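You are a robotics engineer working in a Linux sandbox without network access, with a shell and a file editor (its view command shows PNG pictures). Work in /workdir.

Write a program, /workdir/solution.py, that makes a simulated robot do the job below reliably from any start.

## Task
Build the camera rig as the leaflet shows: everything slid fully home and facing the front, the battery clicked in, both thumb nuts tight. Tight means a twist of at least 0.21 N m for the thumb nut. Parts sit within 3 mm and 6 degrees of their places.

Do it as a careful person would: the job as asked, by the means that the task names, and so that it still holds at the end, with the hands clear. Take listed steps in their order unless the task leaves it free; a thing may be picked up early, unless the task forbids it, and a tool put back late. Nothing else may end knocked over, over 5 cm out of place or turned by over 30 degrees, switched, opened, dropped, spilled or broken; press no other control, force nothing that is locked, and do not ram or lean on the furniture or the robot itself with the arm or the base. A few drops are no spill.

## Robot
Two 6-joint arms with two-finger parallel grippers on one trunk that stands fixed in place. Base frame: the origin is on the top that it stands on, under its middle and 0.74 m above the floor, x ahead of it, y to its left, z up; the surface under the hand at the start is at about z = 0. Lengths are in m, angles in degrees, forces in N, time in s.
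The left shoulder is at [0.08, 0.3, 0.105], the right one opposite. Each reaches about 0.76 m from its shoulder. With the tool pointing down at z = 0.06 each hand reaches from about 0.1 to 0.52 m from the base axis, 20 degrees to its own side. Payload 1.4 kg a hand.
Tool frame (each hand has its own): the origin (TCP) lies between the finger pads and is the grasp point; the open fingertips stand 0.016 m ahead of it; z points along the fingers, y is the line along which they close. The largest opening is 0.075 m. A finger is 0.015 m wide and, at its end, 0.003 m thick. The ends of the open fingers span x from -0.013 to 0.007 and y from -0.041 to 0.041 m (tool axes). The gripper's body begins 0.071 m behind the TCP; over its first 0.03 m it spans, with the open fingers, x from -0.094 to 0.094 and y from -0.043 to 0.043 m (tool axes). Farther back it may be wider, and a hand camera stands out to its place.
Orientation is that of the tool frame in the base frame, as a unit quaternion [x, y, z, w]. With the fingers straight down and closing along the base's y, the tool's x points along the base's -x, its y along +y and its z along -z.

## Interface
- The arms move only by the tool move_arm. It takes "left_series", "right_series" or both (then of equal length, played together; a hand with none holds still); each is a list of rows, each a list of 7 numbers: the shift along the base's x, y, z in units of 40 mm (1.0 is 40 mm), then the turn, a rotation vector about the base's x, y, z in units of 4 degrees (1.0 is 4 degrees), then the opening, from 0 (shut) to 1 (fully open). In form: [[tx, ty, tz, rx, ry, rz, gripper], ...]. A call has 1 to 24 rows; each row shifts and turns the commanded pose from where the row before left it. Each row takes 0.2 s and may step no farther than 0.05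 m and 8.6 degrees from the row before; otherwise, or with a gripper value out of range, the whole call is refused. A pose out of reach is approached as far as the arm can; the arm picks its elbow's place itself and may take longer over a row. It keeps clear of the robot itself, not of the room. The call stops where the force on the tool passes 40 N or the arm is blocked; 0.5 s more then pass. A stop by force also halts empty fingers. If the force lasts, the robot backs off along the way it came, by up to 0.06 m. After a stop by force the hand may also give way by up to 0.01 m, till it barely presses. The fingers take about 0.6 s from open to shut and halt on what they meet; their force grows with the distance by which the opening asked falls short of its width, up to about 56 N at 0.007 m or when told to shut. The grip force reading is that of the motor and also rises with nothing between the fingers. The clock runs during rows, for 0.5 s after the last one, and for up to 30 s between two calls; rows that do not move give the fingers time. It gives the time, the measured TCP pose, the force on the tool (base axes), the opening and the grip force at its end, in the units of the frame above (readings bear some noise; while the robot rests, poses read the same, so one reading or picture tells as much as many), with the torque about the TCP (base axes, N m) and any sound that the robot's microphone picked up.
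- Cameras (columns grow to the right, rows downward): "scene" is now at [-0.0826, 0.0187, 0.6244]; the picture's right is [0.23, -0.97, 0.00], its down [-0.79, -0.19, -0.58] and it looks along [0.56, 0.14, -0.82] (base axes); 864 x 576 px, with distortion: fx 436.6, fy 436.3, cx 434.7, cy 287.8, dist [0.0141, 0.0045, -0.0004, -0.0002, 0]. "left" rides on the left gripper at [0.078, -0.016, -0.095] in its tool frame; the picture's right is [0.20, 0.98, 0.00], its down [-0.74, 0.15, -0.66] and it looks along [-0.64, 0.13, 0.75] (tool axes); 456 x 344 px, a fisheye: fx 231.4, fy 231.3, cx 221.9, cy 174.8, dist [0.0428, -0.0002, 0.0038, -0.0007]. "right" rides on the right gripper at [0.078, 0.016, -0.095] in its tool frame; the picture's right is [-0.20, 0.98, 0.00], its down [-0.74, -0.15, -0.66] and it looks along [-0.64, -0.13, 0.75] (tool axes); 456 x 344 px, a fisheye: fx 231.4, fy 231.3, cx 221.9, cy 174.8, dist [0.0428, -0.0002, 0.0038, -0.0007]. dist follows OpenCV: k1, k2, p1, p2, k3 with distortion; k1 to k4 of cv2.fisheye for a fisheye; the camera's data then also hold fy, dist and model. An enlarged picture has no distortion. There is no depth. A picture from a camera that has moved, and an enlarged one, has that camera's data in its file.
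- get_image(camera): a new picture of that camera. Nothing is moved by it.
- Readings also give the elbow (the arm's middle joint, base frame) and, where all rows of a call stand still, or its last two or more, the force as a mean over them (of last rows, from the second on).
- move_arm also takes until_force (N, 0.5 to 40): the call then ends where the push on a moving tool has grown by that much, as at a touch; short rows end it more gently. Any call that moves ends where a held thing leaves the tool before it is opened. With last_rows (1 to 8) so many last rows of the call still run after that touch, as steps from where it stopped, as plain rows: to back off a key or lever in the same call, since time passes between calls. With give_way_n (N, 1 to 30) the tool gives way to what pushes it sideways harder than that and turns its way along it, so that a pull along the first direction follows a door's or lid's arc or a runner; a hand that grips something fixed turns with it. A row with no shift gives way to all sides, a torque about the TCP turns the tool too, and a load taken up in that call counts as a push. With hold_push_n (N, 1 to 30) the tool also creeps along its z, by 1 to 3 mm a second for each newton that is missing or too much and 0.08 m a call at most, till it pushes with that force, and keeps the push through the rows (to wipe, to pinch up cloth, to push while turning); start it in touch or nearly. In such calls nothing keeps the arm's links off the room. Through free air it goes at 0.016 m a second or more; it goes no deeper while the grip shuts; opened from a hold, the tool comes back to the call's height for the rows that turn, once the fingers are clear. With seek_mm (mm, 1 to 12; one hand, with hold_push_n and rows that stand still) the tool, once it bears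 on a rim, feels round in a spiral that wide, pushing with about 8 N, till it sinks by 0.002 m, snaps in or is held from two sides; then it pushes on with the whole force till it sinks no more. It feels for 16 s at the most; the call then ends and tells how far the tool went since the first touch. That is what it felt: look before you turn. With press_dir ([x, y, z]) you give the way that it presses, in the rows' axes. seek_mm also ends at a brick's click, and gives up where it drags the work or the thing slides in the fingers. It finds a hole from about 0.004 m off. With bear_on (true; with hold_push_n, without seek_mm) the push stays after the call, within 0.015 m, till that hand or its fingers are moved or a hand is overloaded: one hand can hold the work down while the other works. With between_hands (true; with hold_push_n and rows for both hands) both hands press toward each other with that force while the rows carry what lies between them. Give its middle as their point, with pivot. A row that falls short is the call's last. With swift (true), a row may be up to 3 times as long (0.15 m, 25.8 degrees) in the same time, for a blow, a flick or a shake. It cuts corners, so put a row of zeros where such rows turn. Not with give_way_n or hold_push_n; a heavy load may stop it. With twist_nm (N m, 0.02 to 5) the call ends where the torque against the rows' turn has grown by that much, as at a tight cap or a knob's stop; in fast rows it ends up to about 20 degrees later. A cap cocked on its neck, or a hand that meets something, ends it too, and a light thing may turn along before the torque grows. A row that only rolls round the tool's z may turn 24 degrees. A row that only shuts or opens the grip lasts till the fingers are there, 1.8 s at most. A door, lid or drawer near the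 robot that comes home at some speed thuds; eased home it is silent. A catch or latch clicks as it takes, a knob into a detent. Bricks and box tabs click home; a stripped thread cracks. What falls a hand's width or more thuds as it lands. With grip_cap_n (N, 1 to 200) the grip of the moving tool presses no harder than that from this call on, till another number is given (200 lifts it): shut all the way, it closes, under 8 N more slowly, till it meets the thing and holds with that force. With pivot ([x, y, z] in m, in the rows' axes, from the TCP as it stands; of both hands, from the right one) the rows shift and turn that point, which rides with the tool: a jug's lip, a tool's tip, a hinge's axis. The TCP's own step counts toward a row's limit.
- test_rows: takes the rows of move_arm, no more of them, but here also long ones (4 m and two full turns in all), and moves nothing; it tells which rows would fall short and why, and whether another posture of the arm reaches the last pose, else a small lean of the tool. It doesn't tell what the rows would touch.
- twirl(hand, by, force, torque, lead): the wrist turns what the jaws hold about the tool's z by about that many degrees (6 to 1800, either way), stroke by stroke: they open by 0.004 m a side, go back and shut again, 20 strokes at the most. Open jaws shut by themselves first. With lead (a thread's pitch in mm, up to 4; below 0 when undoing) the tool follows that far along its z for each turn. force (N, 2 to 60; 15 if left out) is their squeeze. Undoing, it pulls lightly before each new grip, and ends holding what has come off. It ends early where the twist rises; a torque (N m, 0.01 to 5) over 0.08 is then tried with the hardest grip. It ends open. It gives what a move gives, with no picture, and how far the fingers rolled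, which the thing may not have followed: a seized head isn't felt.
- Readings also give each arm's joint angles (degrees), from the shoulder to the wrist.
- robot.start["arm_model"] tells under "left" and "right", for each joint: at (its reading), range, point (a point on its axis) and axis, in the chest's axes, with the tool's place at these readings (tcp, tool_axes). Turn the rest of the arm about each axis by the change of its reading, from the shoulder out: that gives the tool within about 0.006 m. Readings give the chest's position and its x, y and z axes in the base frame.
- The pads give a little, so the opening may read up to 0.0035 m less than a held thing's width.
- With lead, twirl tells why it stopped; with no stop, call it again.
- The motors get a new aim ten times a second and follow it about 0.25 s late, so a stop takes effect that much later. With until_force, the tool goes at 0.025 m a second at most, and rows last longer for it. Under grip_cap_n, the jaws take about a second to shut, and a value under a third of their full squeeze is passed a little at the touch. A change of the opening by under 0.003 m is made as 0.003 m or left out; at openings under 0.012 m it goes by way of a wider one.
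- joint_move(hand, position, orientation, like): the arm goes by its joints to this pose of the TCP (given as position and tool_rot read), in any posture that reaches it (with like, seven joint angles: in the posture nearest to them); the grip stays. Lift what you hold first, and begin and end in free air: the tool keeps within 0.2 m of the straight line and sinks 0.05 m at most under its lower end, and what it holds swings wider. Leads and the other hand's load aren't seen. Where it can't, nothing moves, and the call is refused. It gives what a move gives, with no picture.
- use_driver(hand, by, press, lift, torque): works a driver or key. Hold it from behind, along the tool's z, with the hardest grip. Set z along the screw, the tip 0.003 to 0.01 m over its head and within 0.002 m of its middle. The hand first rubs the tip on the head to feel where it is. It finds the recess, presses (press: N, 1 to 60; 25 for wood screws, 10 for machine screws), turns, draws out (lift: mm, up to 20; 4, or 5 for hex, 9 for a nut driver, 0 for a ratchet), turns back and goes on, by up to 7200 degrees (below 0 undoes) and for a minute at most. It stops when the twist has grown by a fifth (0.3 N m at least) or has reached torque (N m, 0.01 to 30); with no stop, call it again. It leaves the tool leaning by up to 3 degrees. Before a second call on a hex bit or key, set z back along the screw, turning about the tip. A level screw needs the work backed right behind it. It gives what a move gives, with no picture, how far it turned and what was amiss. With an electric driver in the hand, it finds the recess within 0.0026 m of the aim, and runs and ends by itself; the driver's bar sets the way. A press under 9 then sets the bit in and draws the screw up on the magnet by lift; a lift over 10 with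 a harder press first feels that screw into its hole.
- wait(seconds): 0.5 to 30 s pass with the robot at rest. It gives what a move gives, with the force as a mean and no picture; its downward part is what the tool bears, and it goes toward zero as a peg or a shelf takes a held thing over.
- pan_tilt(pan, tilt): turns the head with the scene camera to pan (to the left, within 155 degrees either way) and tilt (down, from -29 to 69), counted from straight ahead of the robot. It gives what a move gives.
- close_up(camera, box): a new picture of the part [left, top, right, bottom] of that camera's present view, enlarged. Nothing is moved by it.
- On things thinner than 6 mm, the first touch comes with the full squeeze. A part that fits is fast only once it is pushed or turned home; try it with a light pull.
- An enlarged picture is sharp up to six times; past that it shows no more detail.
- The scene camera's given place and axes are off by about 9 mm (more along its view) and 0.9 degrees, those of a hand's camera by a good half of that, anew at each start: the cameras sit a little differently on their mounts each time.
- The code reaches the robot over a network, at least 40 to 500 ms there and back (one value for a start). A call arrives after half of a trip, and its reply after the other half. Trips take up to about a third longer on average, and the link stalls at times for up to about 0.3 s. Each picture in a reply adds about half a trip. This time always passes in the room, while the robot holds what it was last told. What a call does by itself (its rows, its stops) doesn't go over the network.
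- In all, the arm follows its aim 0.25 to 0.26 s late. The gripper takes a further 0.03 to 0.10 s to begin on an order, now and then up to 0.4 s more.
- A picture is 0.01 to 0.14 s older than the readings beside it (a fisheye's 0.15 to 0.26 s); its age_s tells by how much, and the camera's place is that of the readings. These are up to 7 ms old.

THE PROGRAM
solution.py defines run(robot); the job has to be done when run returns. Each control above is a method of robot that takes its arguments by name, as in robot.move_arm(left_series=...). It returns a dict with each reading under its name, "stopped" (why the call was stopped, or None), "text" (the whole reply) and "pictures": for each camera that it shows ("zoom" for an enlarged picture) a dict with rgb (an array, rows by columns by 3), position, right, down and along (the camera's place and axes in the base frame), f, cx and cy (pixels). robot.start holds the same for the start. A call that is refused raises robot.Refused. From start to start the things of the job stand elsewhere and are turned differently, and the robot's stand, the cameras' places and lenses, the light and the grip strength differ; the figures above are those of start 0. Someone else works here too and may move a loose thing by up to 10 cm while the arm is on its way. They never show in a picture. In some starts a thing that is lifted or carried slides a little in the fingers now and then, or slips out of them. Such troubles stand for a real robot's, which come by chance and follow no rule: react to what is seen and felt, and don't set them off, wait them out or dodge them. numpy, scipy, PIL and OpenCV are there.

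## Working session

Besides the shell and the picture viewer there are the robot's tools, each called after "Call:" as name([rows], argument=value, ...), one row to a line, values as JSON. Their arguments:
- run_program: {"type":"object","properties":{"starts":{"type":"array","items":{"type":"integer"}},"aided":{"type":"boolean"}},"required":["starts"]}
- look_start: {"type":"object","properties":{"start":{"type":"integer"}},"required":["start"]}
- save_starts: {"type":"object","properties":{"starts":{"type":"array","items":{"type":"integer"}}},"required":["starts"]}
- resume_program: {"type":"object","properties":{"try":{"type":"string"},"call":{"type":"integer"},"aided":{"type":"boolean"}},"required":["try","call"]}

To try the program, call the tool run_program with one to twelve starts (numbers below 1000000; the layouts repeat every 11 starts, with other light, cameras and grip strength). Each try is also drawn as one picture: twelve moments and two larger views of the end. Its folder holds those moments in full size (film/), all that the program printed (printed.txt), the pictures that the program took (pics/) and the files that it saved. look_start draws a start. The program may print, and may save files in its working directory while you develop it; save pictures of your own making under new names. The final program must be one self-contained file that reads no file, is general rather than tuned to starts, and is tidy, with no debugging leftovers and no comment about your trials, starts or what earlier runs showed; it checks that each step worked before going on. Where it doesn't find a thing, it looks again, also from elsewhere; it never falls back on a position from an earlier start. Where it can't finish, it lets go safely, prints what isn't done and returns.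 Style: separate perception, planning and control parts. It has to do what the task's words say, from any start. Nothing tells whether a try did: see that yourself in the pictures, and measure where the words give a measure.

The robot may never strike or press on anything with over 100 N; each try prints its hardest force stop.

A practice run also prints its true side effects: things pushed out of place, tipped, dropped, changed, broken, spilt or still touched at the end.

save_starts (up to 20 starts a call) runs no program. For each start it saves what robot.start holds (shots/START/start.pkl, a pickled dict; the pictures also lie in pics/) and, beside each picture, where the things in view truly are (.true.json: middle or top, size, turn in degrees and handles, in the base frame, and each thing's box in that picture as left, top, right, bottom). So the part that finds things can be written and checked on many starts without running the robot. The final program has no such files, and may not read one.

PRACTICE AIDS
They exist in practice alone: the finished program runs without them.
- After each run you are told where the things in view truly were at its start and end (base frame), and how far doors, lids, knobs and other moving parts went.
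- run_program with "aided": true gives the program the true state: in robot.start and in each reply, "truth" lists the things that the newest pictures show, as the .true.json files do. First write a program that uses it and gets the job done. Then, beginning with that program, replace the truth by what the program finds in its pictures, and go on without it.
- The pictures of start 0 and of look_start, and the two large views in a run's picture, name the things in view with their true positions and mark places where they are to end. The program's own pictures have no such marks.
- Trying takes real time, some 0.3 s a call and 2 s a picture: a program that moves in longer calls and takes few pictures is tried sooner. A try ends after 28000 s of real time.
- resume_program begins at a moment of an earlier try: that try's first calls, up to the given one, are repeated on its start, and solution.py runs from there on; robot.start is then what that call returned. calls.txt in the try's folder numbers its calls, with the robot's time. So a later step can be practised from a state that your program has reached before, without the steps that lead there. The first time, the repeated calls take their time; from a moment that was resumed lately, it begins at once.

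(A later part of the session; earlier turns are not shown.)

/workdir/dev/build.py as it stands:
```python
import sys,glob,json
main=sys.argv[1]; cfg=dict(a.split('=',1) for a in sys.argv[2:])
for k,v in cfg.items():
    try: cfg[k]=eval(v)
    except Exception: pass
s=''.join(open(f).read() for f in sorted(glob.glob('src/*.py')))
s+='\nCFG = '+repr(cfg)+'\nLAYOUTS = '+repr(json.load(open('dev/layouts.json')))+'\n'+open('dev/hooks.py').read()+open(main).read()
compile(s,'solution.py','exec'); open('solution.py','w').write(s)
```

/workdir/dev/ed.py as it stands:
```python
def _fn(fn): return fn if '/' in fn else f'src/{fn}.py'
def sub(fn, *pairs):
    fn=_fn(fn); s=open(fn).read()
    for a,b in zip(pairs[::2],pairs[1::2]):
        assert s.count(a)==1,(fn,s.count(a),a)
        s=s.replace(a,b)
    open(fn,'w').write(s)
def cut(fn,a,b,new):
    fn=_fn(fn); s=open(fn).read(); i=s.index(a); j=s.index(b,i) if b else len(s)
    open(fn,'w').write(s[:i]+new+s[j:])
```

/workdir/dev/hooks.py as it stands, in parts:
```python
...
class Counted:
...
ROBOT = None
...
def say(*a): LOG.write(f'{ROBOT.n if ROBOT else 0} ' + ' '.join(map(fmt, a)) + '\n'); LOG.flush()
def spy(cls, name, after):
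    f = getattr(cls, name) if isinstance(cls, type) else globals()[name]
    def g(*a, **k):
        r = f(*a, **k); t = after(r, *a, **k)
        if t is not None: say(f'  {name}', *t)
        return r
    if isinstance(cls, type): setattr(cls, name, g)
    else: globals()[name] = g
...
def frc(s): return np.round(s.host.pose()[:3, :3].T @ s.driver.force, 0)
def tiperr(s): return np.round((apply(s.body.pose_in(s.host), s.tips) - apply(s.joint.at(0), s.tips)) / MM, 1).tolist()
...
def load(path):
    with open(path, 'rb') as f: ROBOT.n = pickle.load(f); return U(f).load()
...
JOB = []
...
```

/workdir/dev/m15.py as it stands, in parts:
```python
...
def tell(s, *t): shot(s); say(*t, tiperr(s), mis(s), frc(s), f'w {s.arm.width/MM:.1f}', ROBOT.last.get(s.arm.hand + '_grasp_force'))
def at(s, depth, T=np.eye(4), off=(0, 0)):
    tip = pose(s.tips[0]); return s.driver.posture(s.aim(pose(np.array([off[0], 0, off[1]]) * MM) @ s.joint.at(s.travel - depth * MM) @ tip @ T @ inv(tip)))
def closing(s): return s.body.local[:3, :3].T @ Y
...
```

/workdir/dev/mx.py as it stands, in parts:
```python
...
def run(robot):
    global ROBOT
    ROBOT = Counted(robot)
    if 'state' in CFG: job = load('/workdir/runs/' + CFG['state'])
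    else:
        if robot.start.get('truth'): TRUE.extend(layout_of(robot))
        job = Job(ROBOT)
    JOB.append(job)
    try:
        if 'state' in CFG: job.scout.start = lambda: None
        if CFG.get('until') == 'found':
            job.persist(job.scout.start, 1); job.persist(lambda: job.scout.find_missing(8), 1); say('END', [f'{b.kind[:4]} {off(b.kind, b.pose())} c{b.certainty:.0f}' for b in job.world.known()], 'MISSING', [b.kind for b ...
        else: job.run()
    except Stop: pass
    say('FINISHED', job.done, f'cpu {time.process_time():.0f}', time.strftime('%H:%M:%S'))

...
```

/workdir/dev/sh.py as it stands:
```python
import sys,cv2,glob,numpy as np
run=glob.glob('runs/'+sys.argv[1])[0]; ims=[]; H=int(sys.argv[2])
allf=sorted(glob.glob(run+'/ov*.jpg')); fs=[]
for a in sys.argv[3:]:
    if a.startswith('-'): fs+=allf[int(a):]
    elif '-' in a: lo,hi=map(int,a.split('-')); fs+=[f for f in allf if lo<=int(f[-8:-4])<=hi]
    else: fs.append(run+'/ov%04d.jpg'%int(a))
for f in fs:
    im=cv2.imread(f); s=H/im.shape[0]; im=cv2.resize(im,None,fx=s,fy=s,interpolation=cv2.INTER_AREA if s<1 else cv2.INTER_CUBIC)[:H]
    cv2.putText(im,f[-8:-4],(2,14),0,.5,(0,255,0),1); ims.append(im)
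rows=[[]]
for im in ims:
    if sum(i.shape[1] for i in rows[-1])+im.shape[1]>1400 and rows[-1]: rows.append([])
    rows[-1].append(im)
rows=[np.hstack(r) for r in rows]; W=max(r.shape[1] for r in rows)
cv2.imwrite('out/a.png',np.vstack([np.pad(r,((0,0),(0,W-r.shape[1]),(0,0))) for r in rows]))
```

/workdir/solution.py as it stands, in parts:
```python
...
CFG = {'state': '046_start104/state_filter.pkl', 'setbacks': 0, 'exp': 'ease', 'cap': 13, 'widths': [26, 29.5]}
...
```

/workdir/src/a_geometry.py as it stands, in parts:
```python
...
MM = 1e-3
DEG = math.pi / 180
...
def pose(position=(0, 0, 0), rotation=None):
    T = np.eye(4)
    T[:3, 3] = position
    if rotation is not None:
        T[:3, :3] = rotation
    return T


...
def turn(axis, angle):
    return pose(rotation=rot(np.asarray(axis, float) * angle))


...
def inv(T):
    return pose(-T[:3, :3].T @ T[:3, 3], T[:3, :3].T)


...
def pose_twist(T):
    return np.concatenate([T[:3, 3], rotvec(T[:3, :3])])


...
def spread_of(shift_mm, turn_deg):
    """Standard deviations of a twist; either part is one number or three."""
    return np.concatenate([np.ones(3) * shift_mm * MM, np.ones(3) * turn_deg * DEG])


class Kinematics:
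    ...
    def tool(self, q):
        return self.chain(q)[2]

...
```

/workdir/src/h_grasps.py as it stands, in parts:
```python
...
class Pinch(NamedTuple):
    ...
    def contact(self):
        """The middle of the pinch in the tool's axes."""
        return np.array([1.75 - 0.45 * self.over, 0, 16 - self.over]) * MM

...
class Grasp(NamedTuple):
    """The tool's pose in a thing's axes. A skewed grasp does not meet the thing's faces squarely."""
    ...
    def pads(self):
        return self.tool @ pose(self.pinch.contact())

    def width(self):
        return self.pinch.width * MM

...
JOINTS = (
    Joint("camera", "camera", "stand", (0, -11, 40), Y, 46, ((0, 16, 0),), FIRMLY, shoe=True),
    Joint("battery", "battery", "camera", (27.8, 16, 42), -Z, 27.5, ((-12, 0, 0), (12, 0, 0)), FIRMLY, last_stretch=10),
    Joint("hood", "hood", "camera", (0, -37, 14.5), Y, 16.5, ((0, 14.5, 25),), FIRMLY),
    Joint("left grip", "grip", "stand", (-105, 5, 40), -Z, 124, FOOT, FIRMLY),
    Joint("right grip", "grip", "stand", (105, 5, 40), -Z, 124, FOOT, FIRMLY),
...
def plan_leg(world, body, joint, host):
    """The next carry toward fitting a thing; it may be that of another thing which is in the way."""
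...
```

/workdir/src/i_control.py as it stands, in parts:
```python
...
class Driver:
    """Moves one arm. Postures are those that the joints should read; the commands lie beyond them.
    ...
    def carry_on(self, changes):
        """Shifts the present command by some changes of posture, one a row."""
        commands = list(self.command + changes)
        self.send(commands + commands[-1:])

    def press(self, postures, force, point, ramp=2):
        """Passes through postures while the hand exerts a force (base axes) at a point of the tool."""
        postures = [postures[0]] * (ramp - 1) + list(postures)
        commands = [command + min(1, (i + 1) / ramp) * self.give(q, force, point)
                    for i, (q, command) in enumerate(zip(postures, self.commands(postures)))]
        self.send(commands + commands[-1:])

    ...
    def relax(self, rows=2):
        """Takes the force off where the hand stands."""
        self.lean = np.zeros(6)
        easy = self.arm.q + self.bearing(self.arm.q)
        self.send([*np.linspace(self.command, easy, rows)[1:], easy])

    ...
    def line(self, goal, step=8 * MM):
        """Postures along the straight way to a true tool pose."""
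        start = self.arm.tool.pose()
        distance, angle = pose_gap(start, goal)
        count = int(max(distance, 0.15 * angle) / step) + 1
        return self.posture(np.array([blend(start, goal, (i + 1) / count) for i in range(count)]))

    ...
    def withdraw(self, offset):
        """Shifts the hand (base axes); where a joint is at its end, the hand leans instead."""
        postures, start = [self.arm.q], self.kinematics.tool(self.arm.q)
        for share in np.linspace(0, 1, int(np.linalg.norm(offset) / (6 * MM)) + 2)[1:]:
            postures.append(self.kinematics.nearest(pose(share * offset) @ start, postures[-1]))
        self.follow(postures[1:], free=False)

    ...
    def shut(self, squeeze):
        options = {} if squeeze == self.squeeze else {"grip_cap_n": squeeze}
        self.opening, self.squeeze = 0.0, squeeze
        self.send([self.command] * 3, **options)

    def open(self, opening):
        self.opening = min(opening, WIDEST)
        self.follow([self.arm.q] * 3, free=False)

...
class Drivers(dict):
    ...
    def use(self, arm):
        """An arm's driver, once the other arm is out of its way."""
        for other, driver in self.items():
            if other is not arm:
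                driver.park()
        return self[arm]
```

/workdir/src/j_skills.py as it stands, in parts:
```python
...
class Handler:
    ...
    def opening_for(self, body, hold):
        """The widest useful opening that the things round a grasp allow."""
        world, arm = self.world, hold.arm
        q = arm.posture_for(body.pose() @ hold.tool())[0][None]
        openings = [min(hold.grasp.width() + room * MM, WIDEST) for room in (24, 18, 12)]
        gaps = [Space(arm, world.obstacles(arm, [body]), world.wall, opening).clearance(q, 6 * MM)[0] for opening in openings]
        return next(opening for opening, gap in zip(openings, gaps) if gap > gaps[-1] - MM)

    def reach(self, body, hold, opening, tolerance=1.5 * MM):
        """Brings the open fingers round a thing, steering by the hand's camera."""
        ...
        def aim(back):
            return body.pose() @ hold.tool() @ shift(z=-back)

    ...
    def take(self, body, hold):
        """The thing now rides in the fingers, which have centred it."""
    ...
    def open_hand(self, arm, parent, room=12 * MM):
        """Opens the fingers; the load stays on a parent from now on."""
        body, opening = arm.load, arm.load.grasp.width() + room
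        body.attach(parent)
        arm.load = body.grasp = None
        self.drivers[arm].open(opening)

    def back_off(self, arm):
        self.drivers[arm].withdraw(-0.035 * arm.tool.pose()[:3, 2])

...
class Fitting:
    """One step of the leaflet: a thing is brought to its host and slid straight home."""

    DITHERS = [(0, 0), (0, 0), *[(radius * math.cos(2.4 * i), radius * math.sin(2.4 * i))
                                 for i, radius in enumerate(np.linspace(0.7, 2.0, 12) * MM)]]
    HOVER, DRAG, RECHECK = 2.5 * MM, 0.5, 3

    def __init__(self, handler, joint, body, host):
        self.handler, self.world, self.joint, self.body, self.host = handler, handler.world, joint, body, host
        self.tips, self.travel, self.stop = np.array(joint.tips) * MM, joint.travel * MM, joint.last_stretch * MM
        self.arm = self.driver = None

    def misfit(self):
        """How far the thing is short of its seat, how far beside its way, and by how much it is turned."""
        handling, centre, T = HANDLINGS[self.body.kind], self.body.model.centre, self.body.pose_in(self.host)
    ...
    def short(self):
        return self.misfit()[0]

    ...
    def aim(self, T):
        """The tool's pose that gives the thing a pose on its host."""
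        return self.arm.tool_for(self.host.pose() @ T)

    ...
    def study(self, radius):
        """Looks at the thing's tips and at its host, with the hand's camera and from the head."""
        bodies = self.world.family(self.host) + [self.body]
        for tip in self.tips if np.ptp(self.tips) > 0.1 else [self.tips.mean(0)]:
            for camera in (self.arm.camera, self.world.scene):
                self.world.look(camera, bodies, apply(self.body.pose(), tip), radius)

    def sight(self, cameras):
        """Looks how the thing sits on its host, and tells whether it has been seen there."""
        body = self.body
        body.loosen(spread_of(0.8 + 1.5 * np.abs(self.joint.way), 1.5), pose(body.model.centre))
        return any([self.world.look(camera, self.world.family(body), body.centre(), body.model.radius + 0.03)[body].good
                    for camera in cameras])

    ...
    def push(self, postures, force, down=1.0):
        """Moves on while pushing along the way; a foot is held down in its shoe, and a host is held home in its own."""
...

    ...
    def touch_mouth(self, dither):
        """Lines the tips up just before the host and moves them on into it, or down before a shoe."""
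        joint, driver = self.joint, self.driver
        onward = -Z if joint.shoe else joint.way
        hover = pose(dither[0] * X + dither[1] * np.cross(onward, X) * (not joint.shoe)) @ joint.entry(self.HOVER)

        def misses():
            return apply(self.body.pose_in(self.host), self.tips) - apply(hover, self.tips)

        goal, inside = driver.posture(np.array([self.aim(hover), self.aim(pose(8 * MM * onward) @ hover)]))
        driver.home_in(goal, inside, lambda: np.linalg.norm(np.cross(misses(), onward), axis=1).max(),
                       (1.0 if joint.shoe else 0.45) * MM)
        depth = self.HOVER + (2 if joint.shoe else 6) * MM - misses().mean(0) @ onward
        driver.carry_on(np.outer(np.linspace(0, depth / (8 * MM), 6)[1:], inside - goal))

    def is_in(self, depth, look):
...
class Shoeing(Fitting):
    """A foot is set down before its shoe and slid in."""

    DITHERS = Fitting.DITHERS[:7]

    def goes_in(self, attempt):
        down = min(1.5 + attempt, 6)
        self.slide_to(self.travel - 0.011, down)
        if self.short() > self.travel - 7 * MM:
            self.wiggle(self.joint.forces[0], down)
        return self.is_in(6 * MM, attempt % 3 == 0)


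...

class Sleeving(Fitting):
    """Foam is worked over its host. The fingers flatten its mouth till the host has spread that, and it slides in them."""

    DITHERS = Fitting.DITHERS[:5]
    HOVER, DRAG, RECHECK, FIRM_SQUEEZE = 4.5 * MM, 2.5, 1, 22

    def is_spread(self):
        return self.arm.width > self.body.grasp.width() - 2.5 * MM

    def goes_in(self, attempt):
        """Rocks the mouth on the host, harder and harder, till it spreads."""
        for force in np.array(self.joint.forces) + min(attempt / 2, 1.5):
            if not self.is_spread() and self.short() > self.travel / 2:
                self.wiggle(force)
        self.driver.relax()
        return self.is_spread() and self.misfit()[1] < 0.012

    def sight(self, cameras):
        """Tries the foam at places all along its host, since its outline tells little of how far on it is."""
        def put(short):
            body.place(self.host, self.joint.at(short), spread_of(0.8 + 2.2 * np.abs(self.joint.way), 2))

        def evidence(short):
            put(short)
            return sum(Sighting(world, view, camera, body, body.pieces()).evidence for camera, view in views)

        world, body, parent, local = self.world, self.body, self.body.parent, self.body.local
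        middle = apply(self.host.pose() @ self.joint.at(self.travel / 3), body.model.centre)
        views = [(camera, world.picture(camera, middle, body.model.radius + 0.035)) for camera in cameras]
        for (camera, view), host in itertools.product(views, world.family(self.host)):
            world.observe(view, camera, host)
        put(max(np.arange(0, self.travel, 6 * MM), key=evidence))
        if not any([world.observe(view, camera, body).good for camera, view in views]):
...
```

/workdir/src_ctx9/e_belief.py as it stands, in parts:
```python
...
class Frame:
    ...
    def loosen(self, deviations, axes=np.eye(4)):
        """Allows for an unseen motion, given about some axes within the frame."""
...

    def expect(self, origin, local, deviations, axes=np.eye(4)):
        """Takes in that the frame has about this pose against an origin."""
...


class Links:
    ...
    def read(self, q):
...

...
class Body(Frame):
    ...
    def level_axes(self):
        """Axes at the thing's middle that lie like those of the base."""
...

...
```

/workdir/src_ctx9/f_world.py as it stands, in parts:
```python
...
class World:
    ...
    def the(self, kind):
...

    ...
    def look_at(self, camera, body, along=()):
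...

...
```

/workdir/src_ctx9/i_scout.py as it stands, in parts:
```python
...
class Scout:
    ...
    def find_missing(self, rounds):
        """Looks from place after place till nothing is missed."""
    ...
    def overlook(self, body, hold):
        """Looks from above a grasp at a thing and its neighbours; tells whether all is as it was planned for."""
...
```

```bash
cd /workdir && cp -r src src_ctx10 && sed -n 180,227p src/e_belief.py && cat > /tmp/e.py <<'EOF'
exec(open('dev/ed.py').read())
sub('j_skills', '''    HOVER, DRAG, RECHECK = 2.5 * MM, 0.5, 3
''', '''    HOVER, TOUCH, DRAG, RECHECK = 2.5 * MM, 6 * MM, 0.5, 3
''', '''        depth = self.HOVER + (2 if joint.shoe else 6) * MM - misses().mean(0) @ onward
        driver.carry_on(np.outer(np.linspace(0, depth / (8 * MM), 6)[1:], inside - goal))
''', '''        depth = self.HOVER + self.TOUCH - misses().mean(0) @ onward
        driver.carry_on(np.outer(np.linspace(0, depth / (8 * MM), max(6, int(depth / (1.7 * MM))))[1:], inside - goal))
''', '''    DITHERS = Fitting.DITHERS[:7]

    def goes_in(self, attempt):
        down''', '''    DITHERS, TOUCH = Fitting.DITHERS[:7], 2 * MM

    def goes_in(self, attempt):
        down''')
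s = open('src/j_skills.py').read()
a, b = s.index('class Sleeving'), s.index('    def sight(self, cameras):\n        """Tries the foam')
s = s[:a] + '''class Sleeving(Fitting):
    """Foam is slipped over its host. A firm grip flattens its mouth, so the fingers ease off till the host is inside."""

    DITHERS = Fitting.DITHERS[:7]
    HOVER, TOUCH, DRAG, RECHECK = 3.5 * MM, 12 * MM, 2.0, 1
    EASED, FIRM_SQUEEZE = 29.3 * MM, 22

    def touch_mouth(self, dither):
        self.driver.open(self.EASED)
        self.study(0.04)
        try:
            super().touch_mouth(dither)
        except Trouble:
            if self.short() > self.travel:
                raise
            self.push(self.driver.line(self.aim(self.joint.at(self.travel - self.TOUCH)), 2 * MM), 0.5)

    def goes_in(self, attempt):
        """Grips firmly again; the foam then stays round if its host is inside."""
        self.driver.shut(self.FIRM_SQUEEZE)
        self.driver.relax()
        spread = self.arm.width > self.body.grasp.width() - 3.5 * MM
        return spread and self.sight([self.arm.camera, self.world.scene]) and self.short() < self.travel - 3 * MM

''' + s[b:]
open('src/j_skills.py', 'w').write(s)
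EOF
python3 /tmp/e.py; cat >> dev/hooks.py <<'EOF'
spy(Sleeving, 'touch_mouth', lambda r, s, d: (tiperr(s), frc(s), f'w {s.arm.width/MM:.1f}'))
spy(Driver, 'open', lambda r, s, o: (f'{o/MM:.1f} -> {s.arm.width/MM:.1f}',) if s.arm.load else None)
EOF
python3 dev/build.py dev/m10.py state=046_start104/state_filter.pkl setbacks=2
```

```text
        self.belief.scale(self.slots, keep)
        self.loosen(self.SIZE * math.sqrt(1 - keep ** 2))


class Body(Frame):
    """One of the things. `grasp` tells how it is held and `joint` where it has been fitted.

    A thing is `astray` till it is found, and `tumbled` if it may lie in any way.
    Its `certainty` is the evidence against its facing another way.
    `found_from` is the eye that found it, till a look from another side has borne that out.
    """

    def __init__(self, belief, kind, local, deviations):
        super().__init__(belief, None, local, deviations)
        self.kind, self.model = kind, MODELS[kind]
        self.grasp, self.pressed_to, self.joint, self.setbacks = None, 0.0, None, 0
        self.astray, self.tumbled, self.certainty, self.found_from = True, False, 0.0, None

    def relabel(self, symmetry):
        super().relabel(symmetry)
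        if self.grasp is not None:
            self.grasp = self.grasp._replace(tool=inv(symmetry) @ self.grasp.tool)

    def centre(self):
        return apply(self.pose(), self.model.centre)

    def pieces(self):
        """The thing's shape; foam is as flat as the fingers press it."""
        if self.grasp is None or not self.grasp.pinch.soft:
            return [(self.model, np.eye(4))]
        axes, share = pose(self.model.centre, self.grasp.tool[:3, :3]), (self.pressed_to + 0.6 * MM) / self.grasp.width()
        return [(self.model, axes @ np.diag([1, np.clip(share, 0.4, 1), 1, 1]) @ inv(axes))]

    def level_axes(self):
        """Axes at the thing's middle that lie like those of the base."""
        return pose(self.model.centre, self.pose()[:3, :3].T)

    def was_seen(self):
        return self.centre()[2] > -0.5

    def play(self):
        """How the thing may have moved unseen: in the fingers, on its host or on the table."""
        if self.grasp is not None:
            return scatter(spread_of([4, 0.1, 4], [0.2, 7, 0.2]), self.grasp.pads())
        if self.parent is not None:
            way = 0.0 if self.joint is None else np.abs(self.joint.way)
            return scatter(spread_of(1 + 3 * way, 1.5), pose(self.model.centre))
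        return scatter(spread_of([4, 4, 0.05], [0.05, 0.05, 4]), self.level_axes())
```

Call:
resume_program(try="046_start104", call=832)

```text
start 104: the program ran to its end; ended at 1882 s after 145 calls; force stops 0; side effects: none; picture: runs/063_start104/film.png
truly, at the start (base frame, m): rig stand middle [0.427, 0.301, 0.082], turned -89.0 degrees; compact camera middle [0.453, 0.545, 0.035], turned -3.0 degrees; lens hood middle [0.278, 0.607, 0.025], turned -20.0 degrees; wooden grip middle [0.416, 0.763, 0.048], turned 52.0 degrees; wooden grip middle [0.181, 0.18, 0.048], turned 27.0 degrees; top bar middle [0.202, 0.373, 0.009], turned -82.0 degrees; camera light middle [0.465, 0.039, 0.03], turned 14.0 degrees; colour filter middle [0.382, 0.075, 0.034], turned -85.0 degrees; shotgun microphone middle [0.317, 0.048, 0.024], turned 13.0 degrees; foam windshield middle [0.483, -0.107, 0.015], turned 158.0 degrees; camera battery middle [0.356, 0.533, 0.008], turned 6.0 degrees; thumb nut middle [0.411, 0.463, 0.008], turned -126.0 degrees; thumb nut middle [0.292, 0.268, 0.008], turned 46.0 degrees; filter holder middle [0.382, 0.075, 0.011], turned -85.0 degrees
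truly, at the end (base frame, m): rig stand middle [0.427, 0.301, 0.082], turned -89.0 degrees; compact camera middle [0.415, 0.301, 0.075], turned -89.0 degrees; lens hood middle [0.379, 0.301, 0.079], turned -89.0 degrees; wooden grip middle [0.434, 0.197, 0.087], turned -73.0 degrees; wooden grip middle [0.431, 0.407, 0.087], turned 17.0 degrees; top bar middle [0.421, 0.302, 0.144], turned -89.0 degrees; camera light middle [0.43, 0.348, 0.177], turned -89.0 degrees; colour filter middle [0.423, 0.348, 0.195], turned -89.0 degrees; shotgun microphone middle [0.426, 0.257, 0.171], turned -88.0 degrees; foam windshield middle [0.398, 0.256, 0.18], turned -88.0 degrees; camera battery middle [0.433, 0.274, 0.104], turned 91.0 degrees; thumb nut middle [0.431, 0.407, 0.154], turned -24.0 degrees; thumb nut middle [0.434, 0.197, 0.154], turned -89.0 degrees
Setback: the windshield has slipped.
Setback: the windshield has slipped.
The rig is built.
```

```bash
cd /workdir && cat dev/lg.sh; dev/lg.sh 063 | cut -c1-200
```

```text
#!/bin/bash
for r in runs/$1*; do echo $r; grep -vE "  see.*([^DE]|D )$|SAVED|check_load|  reach|seize|slide_to${2:+|$2}" $r/log.txt | sed -E 's/ +/ /g' | cut -c1-150; done
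runs/063_start104
832 ===== windshield cpu 0 12:29:49
832 plan_leg windshield r(0, -2, 15.5)5deg cost 5.7 seat
837 overlook True
851 see r microphone 1.12 129mm [-0.4 0.4 -0.6 0.6 -0.1 -2.5] WIDE
856 approach [[0.4, -48.8, 0.0]] doubt [0.8 0.5 0.4 0.4 1.7 0.4]
857 open 29.3 -> 29.3
858 see r windshield 0.96 268mm [-0.8 0.3 -0.2 -1.2 -0.0 2.0] WIDE
864 home_in 0.29
865 touch_mouth [[-3.5, -35.2, 1.0]] [ 4. -5. -2.] w 29.1
867 goes_in 0 False [[-4.0, -34.9, 0.4]] [-0. -1. 0.] w 20.1
869 see r windshield 1.03 254mm [-0.6 -2.4 -0.5 1.1 -0.1 -5.0] WIDE
872 text: heard: thud
872 open 29.3 -> 29.1
873 see r windshield 0.43 263mm [0.1 0.0 0.2 -0.0 0.0 -0.0] BAD
878 home_in 0.35
879 touch_mouth [[0.4, -29.3, 0.5]] [ 3. -3. -0.] w 29.1
880 TROUBLE the windshield has slipped
880 ===== windshield cpu 6 12:31:43
881 TROUBLE the windshield has slipped
881 ===== windshield cpu 6 12:31:44
885 go_to_lookout 40 right [0.27 0.1 0.21]
887 recall windshield False
888 trials r windshield [ g0.61 f0.64 e-0] [ g0.48 f0.94 e18]
888 accept windshield cert 16 [0.3 0.26 0.02]
888 search right missing [] cpu 9
892 go_to_lookout 39 left [0.29 0.29 0.21]
894 see l windshield 0.99 189mm [-7.2 -0.8 2.6 -0.4 -0.3 0.0] WIDE
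894 bear_out windshield ok
894 plan_leg windshield l(0, -2, 15.5)25deg cost 5.3 put [ 0.13 -0.1 ]
896 see l stand 1.02 1225mm [-2.4 4.6 -0.3 -0.1 0.1 0.9] WIDE
896 overlook True
917 plan_leg windshield r(0, -2, 15.5)35deg cost 1.9 seat
925 overlook True
943 see s stand 0.16 48mm [-0.0 1.2 0.7 0.0 -0.0 0.1] BAD
946 approach [[-1.2, -48.5, 1.1]] doubt [0.5 0.3 0.3 0.4 1.1 0.6]
947 open 29.3 -> 29.6
951 home_in 0.36
952 touch_mouth [[0.4, -28.6, -0.0]] [ 4. -1. 1.] w 29.6
956 sight windshield True short 26.9 beside 1.0 turn 1.1 askew 1.6
956 goes_in 0 True [[-0.6, -26.9, -0.1]] [ 1. -1. 0.] w 30.0
963 see r windshield 1.04 161mm [4.2 6.7 1.5 0.7 0.1 -1.6] WIDE
963 sight windshield True short -0.2 beside 1.3 turn 1.0 askew 1.3
967 see r microphone 1.20 118mm [-0.7 -0.8 0.3 1.1 -0.2 -0.1] WIDE
967 sight windshield True short -0.4 beside 1.3 turn 1.5 askew 1.5
972 sight camera True short 0.8 beside 1.4 turn 0.6
973 sight hood True short 0.5 beside 1.1 turn 0.8
974 sight light True short 0.8 beside 0.3 turn 0.8
975 sight microphone True short 1.7 beside 0.2 turn 0.9
976 sight filter True short -0.4 beside 0.9 turn 1.7
977 sight windshield True short 1.4 beside 1.4 turn 2.9 askew 2.5
977 FINISHED ['camera', 'battery', 'hood', 'left grip', 'right grip', 'top bar', 'left nut', 'right nut', 'light', 'microphone', 'filter', 'windshield
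```

```bash
cd /workdir && grep -n "" runs/063_start104/log.txt | sed -n '20,75p' | cut -c1-140; python3 dev/sh.py '063*' 330 855-875 && echo ok
```

```text
20:852      see r windshield 1.05 322mm [0.0 -0.1 -0.0 -0.0 -0.1 -0.0] 
21:853      see s stand 1.11 68mm [-0.0 -0.1 -0.1 -0.0 0.0 -0.0] 
22:853      see s bar 1.14 49mm [0.1 0.1 0.1 0.0 -0.0 0.0] 
23:853      see s microphone 1.03 301mm [-0.4 -0.2 0.0 -0.4 -0.3 2.7] 
24:855      see r bar 1.47 57mm [-0.0 0.1 -0.0 -0.0 0.0 0.0] 
25:855      see r microphone 1.22 87mm [-0.2 0.4 0.3 0.0 -0.1 -0.1] 
26:855      see r windshield 1.00 265mm [0.3 -0.1 -0.1 -0.1 -0.1 0.2] 
27:856      see s stand 1.00 37mm [-0.0 -0.0 -0.0 -0.0 0.0 -0.0] 
28:856      see s bar 1.26 42mm [0.1 0.1 0.1 0.0 -0.0 0.0] 
29:856      see s microphone 1.04 279mm [0.2 -0.1 -0.0 -0.1 0.0 0.4] 
30:856   approach [[0.4, -48.8, 0.0]] doubt [0.8 0.5 0.4 0.4 1.7 0.4]
31:857   open 29.3 -> 29.3
32:858      see r bar 1.43 57mm [0.0 -0.1 0.0 -0.0 0.0 -0.0] 
33:858      see r microphone 1.21 89mm [-0.1 0.2 0.2 0.0 -0.0 -0.0] 
34:858      see r windshield 0.96 268mm [-0.8 0.3 -0.2 -1.2 -0.0 2.0] WIDE
35:859      see s stand 0.71 28mm [-0.0 0.0 0.0 -0.0 -0.0 -0.0]  few
36:859      see s bar 1.16 25mm [0.1 0.0 -0.0 -0.0 0.0 -0.0]  few
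37:859      see s microphone 1.03 272mm [0.1 -0.1 -0.1 -0.0 0.0 0.2] 
38:864   home_in 0.29
39:865   touch_mouth [[-3.5, -35.2, 1.0]] [ 4. -5. -2.] w 29.1
40:867   goes_in 0 False [[-4.0, -34.9, 0.4]] [-0. -1.  0.] w 20.1
41:869      see r windshield 1.03 254mm [-0.6 -2.4 -0.5 1.1 -0.1 -5.0] WIDE
42:869   check_load [1.6 -0.2 -3.5 0.3 -3.0 0.2]
43:870      see r bar 1.43 65mm [-0.0 -0.4 0.7 -0.0 0.1 0.0] 
44:870      see r microphone 1.21 92mm [-0.2 0.3 0.2 0.0 -0.1 -0.1] 
45:870      see r windshield 0.99 256mm [0.1 -0.0 -0.2 -0.2 -0.1 -0.0] 
46:871      see s stand 0.92 47mm [-0.1 -0.0 -0.0 -0.0 0.0 -0.0] 
47:871      see s bar 1.36 50mm [0.1 0.1 0.1 0.0 -0.0 0.0] 
48:871      see s microphone 1.02 297mm [0.1 -0.0 0.0 -0.1 0.0 0.4] 
49:872    text: heard: thud
50:872   open 29.3 -> 29.1
51:873      see r bar 1.43 65mm [0.2 -0.2 -0.2 -0.0 0.0 -0.0] 
52:873      see r microphone 1.00 95mm [-0.1 -0.6 -0.0 0.2 0.0 0.1] 
53:873      see r windshield 0.43 263mm [0.1 0.0 0.2 -0.0 0.0 -0.0]  BAD
54:874      see s stand 0.63 54mm [-0.2 0.1 0.1 -0.0 -0.0 0.0] 
55:874      see s bar 1.24 38mm [0.0 0.1 0.1 0.0 -0.0 0.0] 
56:874      see s microphone 1.04 279mm [0.1 -0.1 -0.0 -0.0 0.0 0.2] 
57:878   home_in 0.35
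58:879   touch_mouth [[0.4, -29.3, 0.5]] [ 3. -3. -0.] w 29.1
59:880 TROUBLE the windshield has slipped
60:880 ===== windshield cpu 6 12:31:43
61:881 TROUBLE the windshield has slipped
62:881 ===== windshield cpu 6 12:31:44
63:885   go_to_lookout 40 right [0.27 0.1  0.21]
64:886      see r holder 0.84 450mm [2.9 2.4 -1.4 0.2 -0.5 -0.0] 
65:886      see r stand 0.85 1160mm [0.3 1.0 -1.3 0.1 -0.3 0.0] 
66:887   recall windshield False
67:888   trials r windshield [ g0.61 f0.64 e-0] [ g0.48 f0.94 e18]
68:888   accept windshield  cert 16 [0.3  0.26 0.02]
69:888   search right missing [] cpu 9
70:892   go_to_lookout 39 left [0.29 0.29 0.21]
71:893      see l stand 1.06 1150mm [-0.3 1.1 -1.9 0.1 -0.1 0.3] 
72:894      see l windshield 0.99 189mm [-7.2 -0.8 2.6 -0.4 -0.3 0.0] WIDE
73:894   bear_out windshield ok
74:894      see l holder 0.88 734mm [0.7 1.8 -1.5 -0.1 -0.1 -0.3] 
75:894   plan_leg windshield l(0, -2, 15.5)25deg cost 5.3 put [ 0.13 -0.1 ]
ok
```

View /workdir/out/a.png

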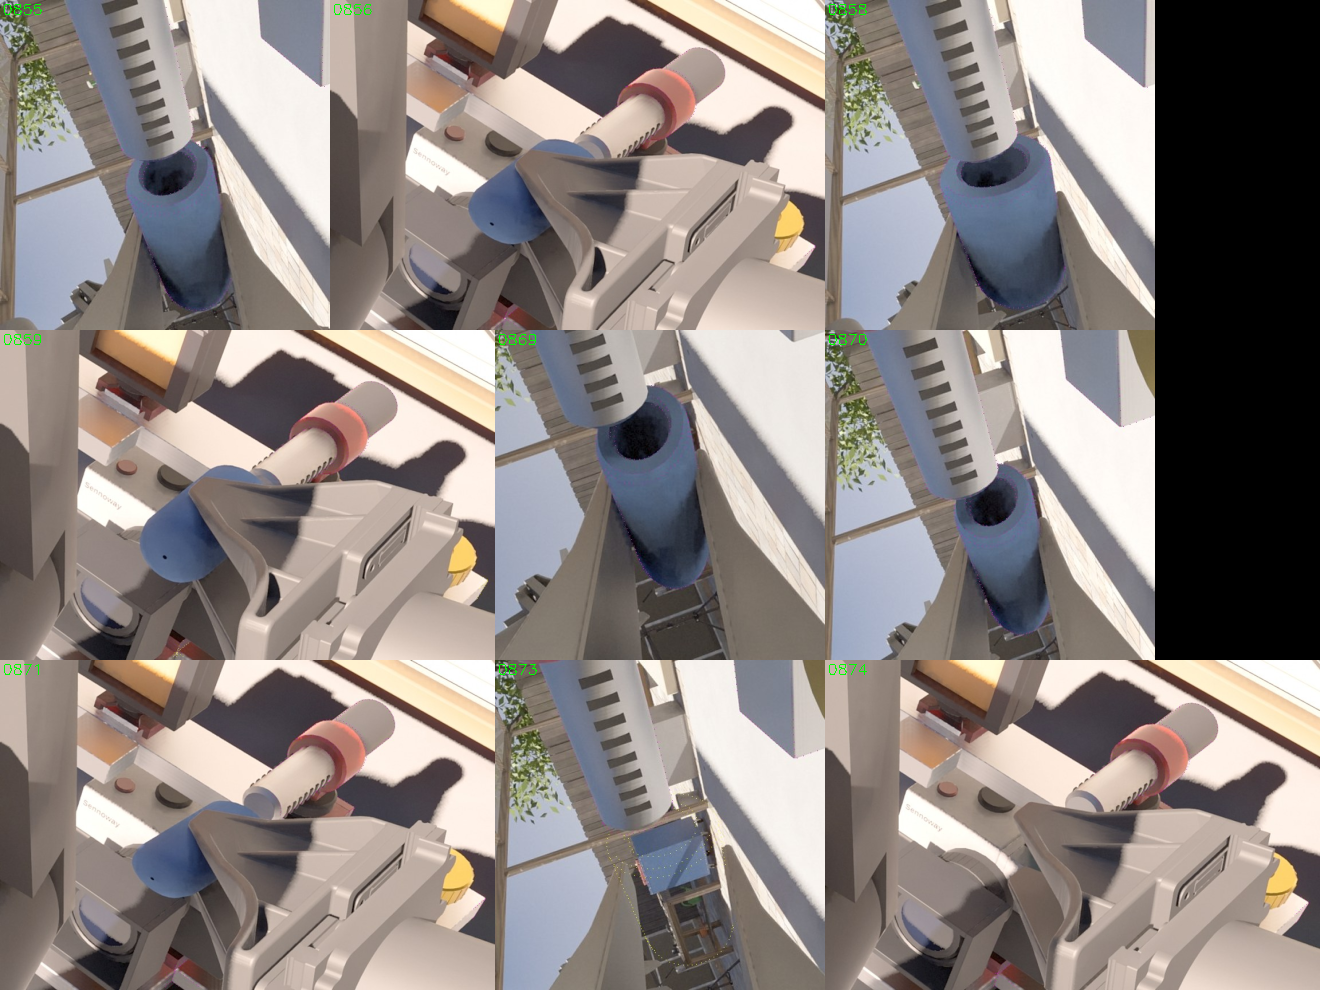

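```bash
cd /workdir && cat >> dev/m15.py <<'EOF'
def enter(s):
    globals()[CFG['exp']](s)
    s.driver.relax(); tell(s, 'relaxed')
    raise Stop
Sleeving.enter = enter
def touch(s, d=(0, 0)):
    s.TOUCH = 4 * MM; Fitting.touch_mouth(s, d); tell(s, 'touch')
def caps(s):
    for f in (6, 4, 3, 2, 1):
        s.driver.shut(f); a = s.arm.width; s.driver.carry_on(np.zeros((6, 6))); say('cap', f, a, s.arm.width, ROBOT.last[s.arm.hand + '_grasp_force'])
    tell(s, 'capped')
    s.driver.shut(13); tell(s, 'shut'); s.study(0.04)
    touch(s)
    for a in (0, 8, 16, 24, 16, 0, -8, -16, -24):
        s.push([at(s, 1, turn(closing(s), a * DEG))] * 4, 2.5); tell(s, 'tilt', a)
        if s.arm.width > 0.028: return
EOF
cat dev/m10.py dev/m15.py > dev/mx.py; python3 dev/build.py dev/mx.py state=046_start104/state_filter.pkl setbacks=0 exp=caps cap=13
```

```text
(no output)
```

Call:
resume_program(try="046_start104", call=832)

```text
start 104: the program ran to its end; ended at 1694 s after 64 calls; force stops 0; side effects: vr muff is still touched; picture: runs/064_start104/film.png
truly, at the start (base frame, m): rig stand middle [0.427, 0.301, 0.082], turned -89.0 degrees; compact camera middle [0.453, 0.545, 0.035], turned -3.0 degrees; lens hood middle [0.278, 0.607, 0.025], turned -20.0 degrees; wooden grip middle [0.416, 0.763, 0.048], turned 52.0 degrees; wooden grip middle [0.181, 0.18, 0.048], turned 27.0 degrees; top bar middle [0.202, 0.373, 0.009], turned -82.0 degrees; camera light middle [0.465, 0.039, 0.03], turned 14.0 degrees; colour filter middle [0.382, 0.075, 0.034], turned -85.0 degrees; shotgun microphone middle [0.317, 0.048, 0.024], turned 13.0 degrees; foam windshield middle [0.483, -0.107, 0.015], turned 158.0 degrees; camera battery middle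 [0.356, 0.533, 0.008], turned 6.0 degrees; thumb nut middle [0.411, 0.463, 0.008], turned -126.0 degrees; thumb nut middle [0.292, 0.268, 0.008], turned 46.0 degrees; filter holder middle [0.382, 0.075, 0.011], turned -85.0 degrees
truly, at the end (base frame, m): rig stand middle [0.427, 0.301, 0.082], turned -89.0 degrees; compact camera middle [0.415, 0.301, 0.075], turned -89.0 degrees; lens hood middle [0.379, 0.301, 0.079], turned -89.0 degrees; wooden grip middle [0.434, 0.197, 0.087], turned -73.0 degrees; wooden grip middle [0.431, 0.407, 0.087], turned 17.0 degrees; top bar middle [0.421, 0.302, 0.144], turned -89.0 degrees; camera light middle [0.43, 0.348, 0.177], turned -89.0 degrees; colour filter middle [0.423, 0.348, 0.195], turned -89.0 degrees; shotgun microphone middle [0.427, 0.257, 0.171], turned -89.0 degrees; foam windshield middle [0.357, 0.248, 0.184], turned -91.0 degrees; camera battery middle [0.433, 0.274, 0.104], turned 91.0 degrees; thumb nut middle [0.431, 0.407, 0.154], turned -24.0 degrees; thumb nut middle [0.434, 0.197, 0.154], turned -89.0 degrees; filter holder middle [0.38, 0.077, 0.011], turned -85.0 degrees; rig leaflet middle [0.664, 0.3, 0.273], turned -90.0 degrees
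```

```bash
cd /workdir && dev/lg.sh 064 | cut -c1-200; python3 dev/sh.py '064*' 330 -12
```

```text
runs/064_start104
832 ===== windshield cpu 1 12:38:03
832 plan_leg windshield r(0, -2, 15.5)5deg cost 5.7 seat
837 overlook True
856 approach [[0.5, -47.8, -0.3]] doubt [0.6 0.5 0.4 0.4 0.9 0.4]
858 cap 6 0.0234 0.0232 8.3
860 cap 4 0.0236 0.0236 7.2
862 cap 3 0.0239 0.0239 7
864 cap 2 0.0243 0.0243 6
866 cap 1 0.0245 0.0249 6.1
867 capped [[0.8, -47.1, -0.2]] short 47.1 beside 0.7 turn 0.5 [ 0. -1. -0.] w 24.9 None
869 shut [[0.6, -47.2, -0.2]] short 47.2 beside 0.6 turn 0.5 [ 1. -1. 0.] w 22.2 None
870 see r windshield 0.97 235mm [1.0 3.4 -0.0 0.1 -0.1 -1.0] WIDE
874 home_in 0.48
876 touch [[-1.4, -38.1, -0.0]] short 38.1 beside 1.3 turn 0.3 [ 4. -3. -1.] w 22.2 None
878 tilt 0 [[-0.6, -35.1, 1.7]] short 35.1 beside 1.6 turn 0.9 [-1. -1. 0.] w 22.2 None
880 tilt 8 [[0.5, -32.7, 1.4]] short 32.3 beside 3.6 turn 9.4 [-2. 0. -0.] w 22.2 None
882 tilt 16 [[1.8, -32.4, 1.3]] short 31.3 beside 5.8 turn 17.4 [-3. -0. 1.] w 22.2 None
884 tilt 24 [[3.6, -33.2, 0.9]] short 30.7 beside 7.4 turn 25.3 [ 0. -2. 1.] w 22.2 None
886 tilt 16 [[-0.1, -34.3, 0.8]] short 33.1 beside 7.9 turn 17.7 [-3. -1. -0.] w 22.2 None
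888 tilt 0 [[0.2, -34.5, 0.4]] short 34.5 beside 0.6 turn 1.7 [ 4. -7. -1.] w 22.2 None
890 tilt -8 [[-0.7, -35.6, 0.4]] short 35.4 beside 2.6 turn 6.9 [ 4. -8. -1.] w 22.2 None
892 tilt -16 [[-1.1, -36.8, 0.7]] short 35.9 beside 5.8 turn 14.9 [ 3. -6. 0.] w 22.2 None
894 tilt -24 [[-1.4, -38.0, 0.7]] short 35.8 beside 9.2 turn 23.3 [ 2. -8. -0.] w 22.2 None
896 relaxed [[-0.9, -39.7, 0.7]] short 37.5 beside 9.8 turn 23.7 [ 2. -3. -0.] w 22.2 None
896 FINISHED ['camera', 'battery', 'hood', 'left grip', 'right grip', 'top bar', 'left nut', 'right nut', 'light', 'microphone', 'filter'] cpu 4 12:40
```

View /workdir/out/a.png

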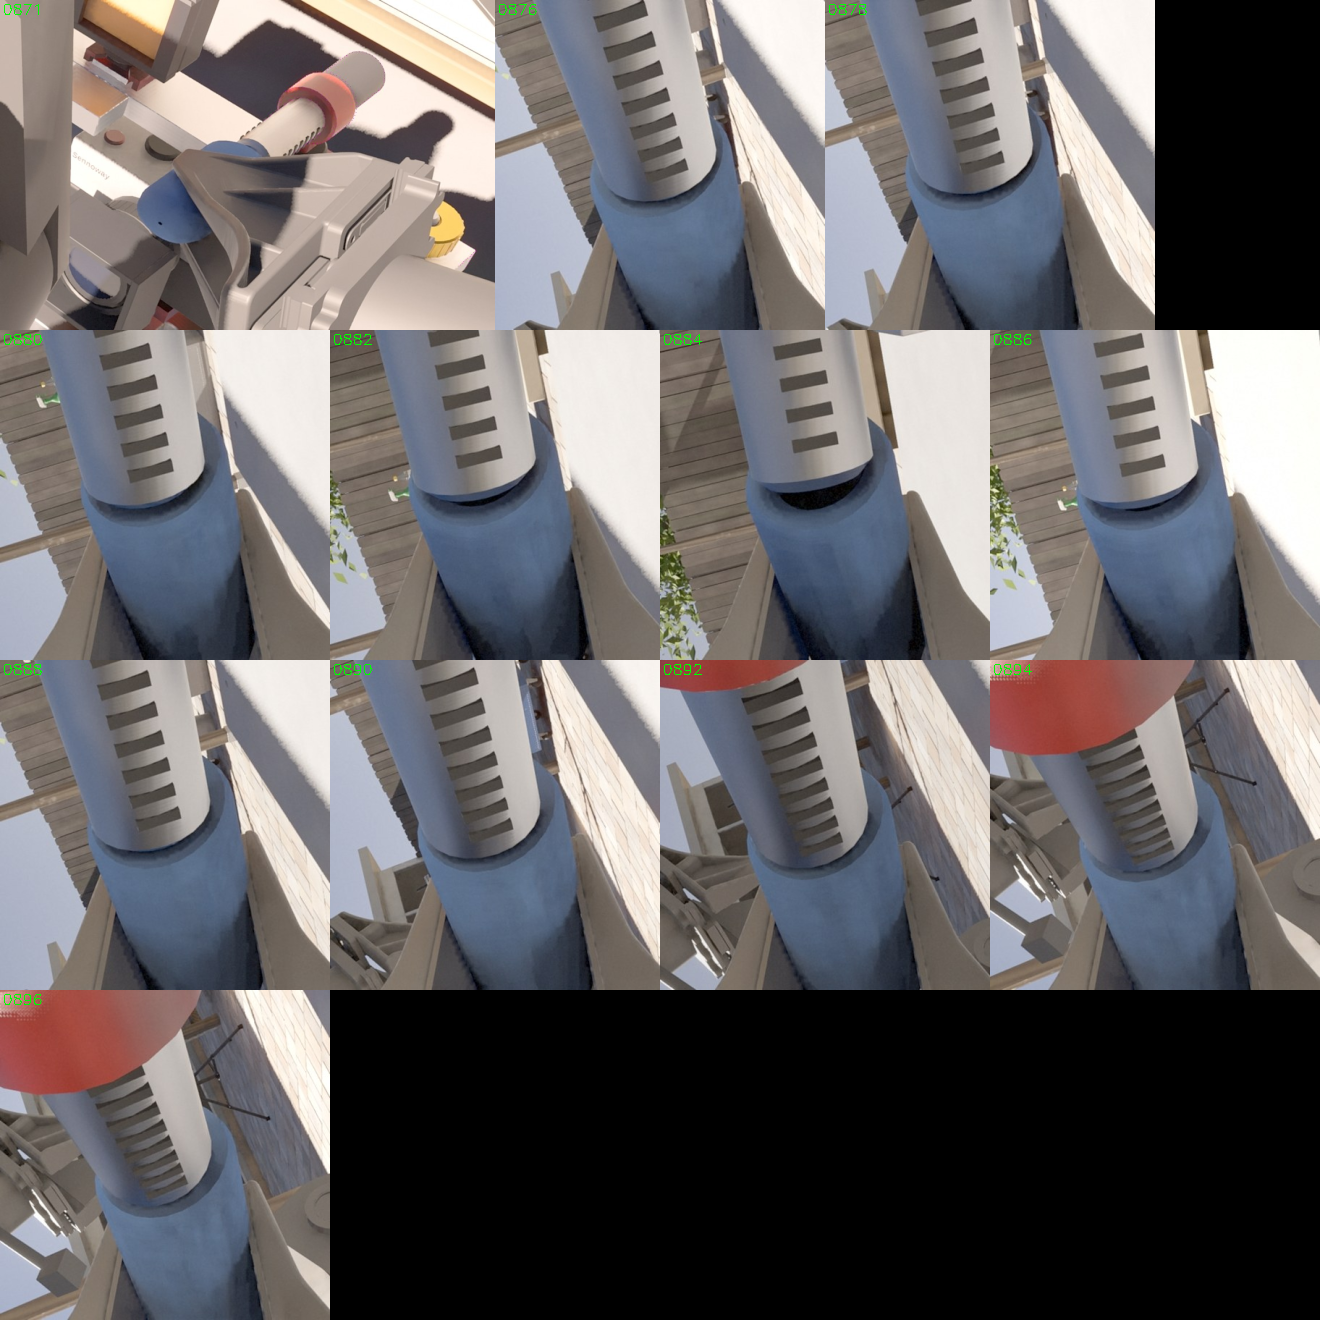

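```bash
cd /workdir && cat > dev/m16.py <<'EOF'
def run(robot):
    global ROBOT
    ROBOT = Counted(robot)
    job = load('/workdir/runs/' + CFG['state']); JOB.append(job)
    w, h = job.world, job.handler
    body = w.the('windshield')
    Grasp.fills = lambda s, o: True
    _s = Driver.send
    def send(s, c, **o):
        try: _s(s, c, **o)
        except Trouble: pass
    Driver.send = send
    def rep(t, look=True):
        g = ROBOT.last.get(arm.hand + '_grasp_force'); good = None
        if look: good = w.look_at(arm.camera, body).good
        say(t, f'w {arm.width/MM:.1f} g {g}', good, pose_twist(inv(body.grasp.pads()) @ inv(body.local) @ pose(body.grasp.pinch.contact())))
        return good
    for steps in CFG['trials']:
        say('TRIAL', steps)
        leg = plan_leg(w, body, JOINTS[-1], w.the('microphone'))
        hold = leg.pick; arm = hold.arm
        if not job.scout.overlook(body, hold): job.scout.find_missing(4); continue
        d = job.drivers.use(arm)
        h.reach(body, hold, h.opening_for(body, hold))
        goal = body.pose()
        def grip(v):
            if v < 0: d.shut(-v)
            else: d.opening = v * MM; d.carry_on(np.zeros((3, 6)))
        grip(steps[0]); h.take(body, hold); rep('table')
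        d.withdraw(0.012 * Z); ok = rep('up')
        for v in steps[1:]:
            if v == 'shake':
                d.withdraw(0.03 * Z); d.withdraw(0.05 * X); d.withdraw(-0.05 * X); d.withdraw(-0.03 * Z)
            elif v == 'turn':
                d.withdraw(-0.013 * Z); T = arm.tool.pose(); P = body.grasp.pads()
                c = pose(body.grasp.pinch.contact())
                for a in (10, 20, 0):
                    d.press(d.line(T @ c @ turn(Y, -a * DEG) @ inv(c), 4 * MM), -4 * Z, body.grasp.pinch.contact()); rep(f'turn {a}')
                d.relax(); d.withdraw(0.012 * Z)
            else: grip(v)
            ok = rep(f'step {v}')
        d.withdraw(-0.012 * Z); h.open_hand(arm, None); h.back_off(arm)
        body.loosen(spread_of(3, 3), body.level_axes()); body.expect(None, goal, spread_of([50, 50, 0.2], [0.2, 0.2, 50]), body.level_axes())
        w.look_at(arm.camera, body)
EOF
python3 dev/build.py dev/m16.py state=046_start104/state_filter.pkl 'trials=[[29.3,"shake"],[29.9,"shake"],[26.3,29.3,"shake"],[-13,26.2,29.3],[-13,29.3],[-5,"turn"]]'
```

```text
(no output)
```

Call:
resume_program(try="046_start104", call=832)

```text
start 104: the program crashed; ended at 1629 s after 14 calls; force stops 0; side effects: vr muff is still touched; picture: runs/065_start104/film.png
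truly, at the start (base frame, m): rig stand middle [0.427, 0.301, 0.082], turned -89.0 degrees; compact camera middle [0.453, 0.545, 0.035], turned -3.0 degrees; lens hood middle [0.278, 0.607, 0.025], turned -20.0 degrees; wooden grip middle [0.416, 0.763, 0.048], turned 52.0 degrees; wooden grip middle [0.181, 0.18, 0.048], turned 27.0 degrees; top bar middle [0.202, 0.373, 0.009], turned -82.0 degrees; camera light middle [0.465, 0.039, 0.03], turned 14.0 degrees; colour filter middle [0.382, 0.075, 0.034], turned -85.0 degrees; shotgun microphone middle [0.317, 0.048, 0.024], turned 13.0 degrees; foam windshield middle [0.483, -0.107, 0.015], turned 158.0 degrees; camera battery middle [0.356, 0.533, 0.008], turned 6.0 degrees; thumb nut middle [0.411, 0.463, 0.008], turned -126.0 degrees; thumb nut middle [0.292, 0.268, 0.008], turned 46.0 degrees; filter holder middle [0.382, 0.075, 0.011], turned -85.0 degrees
truly, at the end (base frame, m): rig stand middle [0.427, 0.301, 0.082], turned -89.0 degrees; compact camera middle [0.415, 0.301, 0.075], turned -89.0 degrees; lens hood middle [0.379, 0.301, 0.079], turned -89.0 degrees; wooden grip middle [0.434, 0.197, 0.087], turned -73.0 degrees; wooden grip middle [0.431, 0.407, 0.087], turned 17.0 degrees; top bar middle [0.421, 0.302, 0.144], turned -89.0 degrees; camera light middle [0.43, 0.348, 0.177], turned -89.0 degrees; colour filter middle [0.423, 0.348, 0.195], turned -89.0 degrees; shotgun microphone middle [0.426, 0.257, 0.171], turned -89.0 degrees; foam windshield middle [0.486, -0.109, 0.016], turned 157.0 degrees; camera battery middle [0.433, 0.274, 0.104], turned 91.0 degrees; thumb nut middle [0.431, 0.407, 0.154], turned -24.0 degrees; thumb nut middle [0.434, 0.197, 0.154], turned -89.0 degrees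; filter holder middle [0.38, 0.077, 0.011], turned -85.0 degrees
Traceback (most recent call last):
  File "solution.py", line 3766, in run
    grip(steps[0]); h.take(body, hold); rep('table')
                                        ~~~^^^^^^^^^
  File "solution.py", line 3752, in rep
    if look: good = w.look_at(arm.camera, body).good
                    ~~~~~~~~~^^^^^^^^^^^^^^^^^^
  File "solution.py", line 1484, in look_at
    return self.look(camera, [body, *along], body.centre(), body.model.radius + stray + 8 * MM)[body]
           ~~~~~~~~~^^^^^^^^^^^^^^^^^^^^^^^^^^^^^^^^^^^^^^^^^^^^^^^^^^^^^^^^^^^^^^^^^^^^^^^^^^^
  File "solution.py", line 1480, in look
    return {body: self.observe(view, camera, body) for body in bodies}
                  ~~~~~~~~~~~~^^^^^^^^^^^^^^^^^^^^
  File "solution.py", line 1472, in observe
    sighting = self.best_sighting(view, camera, body)
  File "solution.py", line 3589, in g
    r = f(*a, **k); t = after(r, *a, **k)
  File "solution.py", line 3589, in g
    r = f(*a, **k); t = after(r, *a, **k)
  File "solution.py", line 1464, in best_sighting
    best = Sighting(self, view, camera, body, body.pieces())
                                              ~~~~~~~~~~~^^
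  File "solution.py", line 1186, in pieces
    axes, share = pose(self.model.centre, self.grasp.tool[:3, :3]), (self.pressed_to + 0.6 * MM) / self.grasp.width()
                                                                     ^^^^^^^^^^^^^^^
AttributeError: 'Body' object has no attribute 'pressed_to'
```

```bash
cd /workdir && dev/lg.sh 065 'plan_leg|overlook' | cut -c1-200
```

```text
runs/065_start104
832 TRIAL [29.3, 'shake']
```

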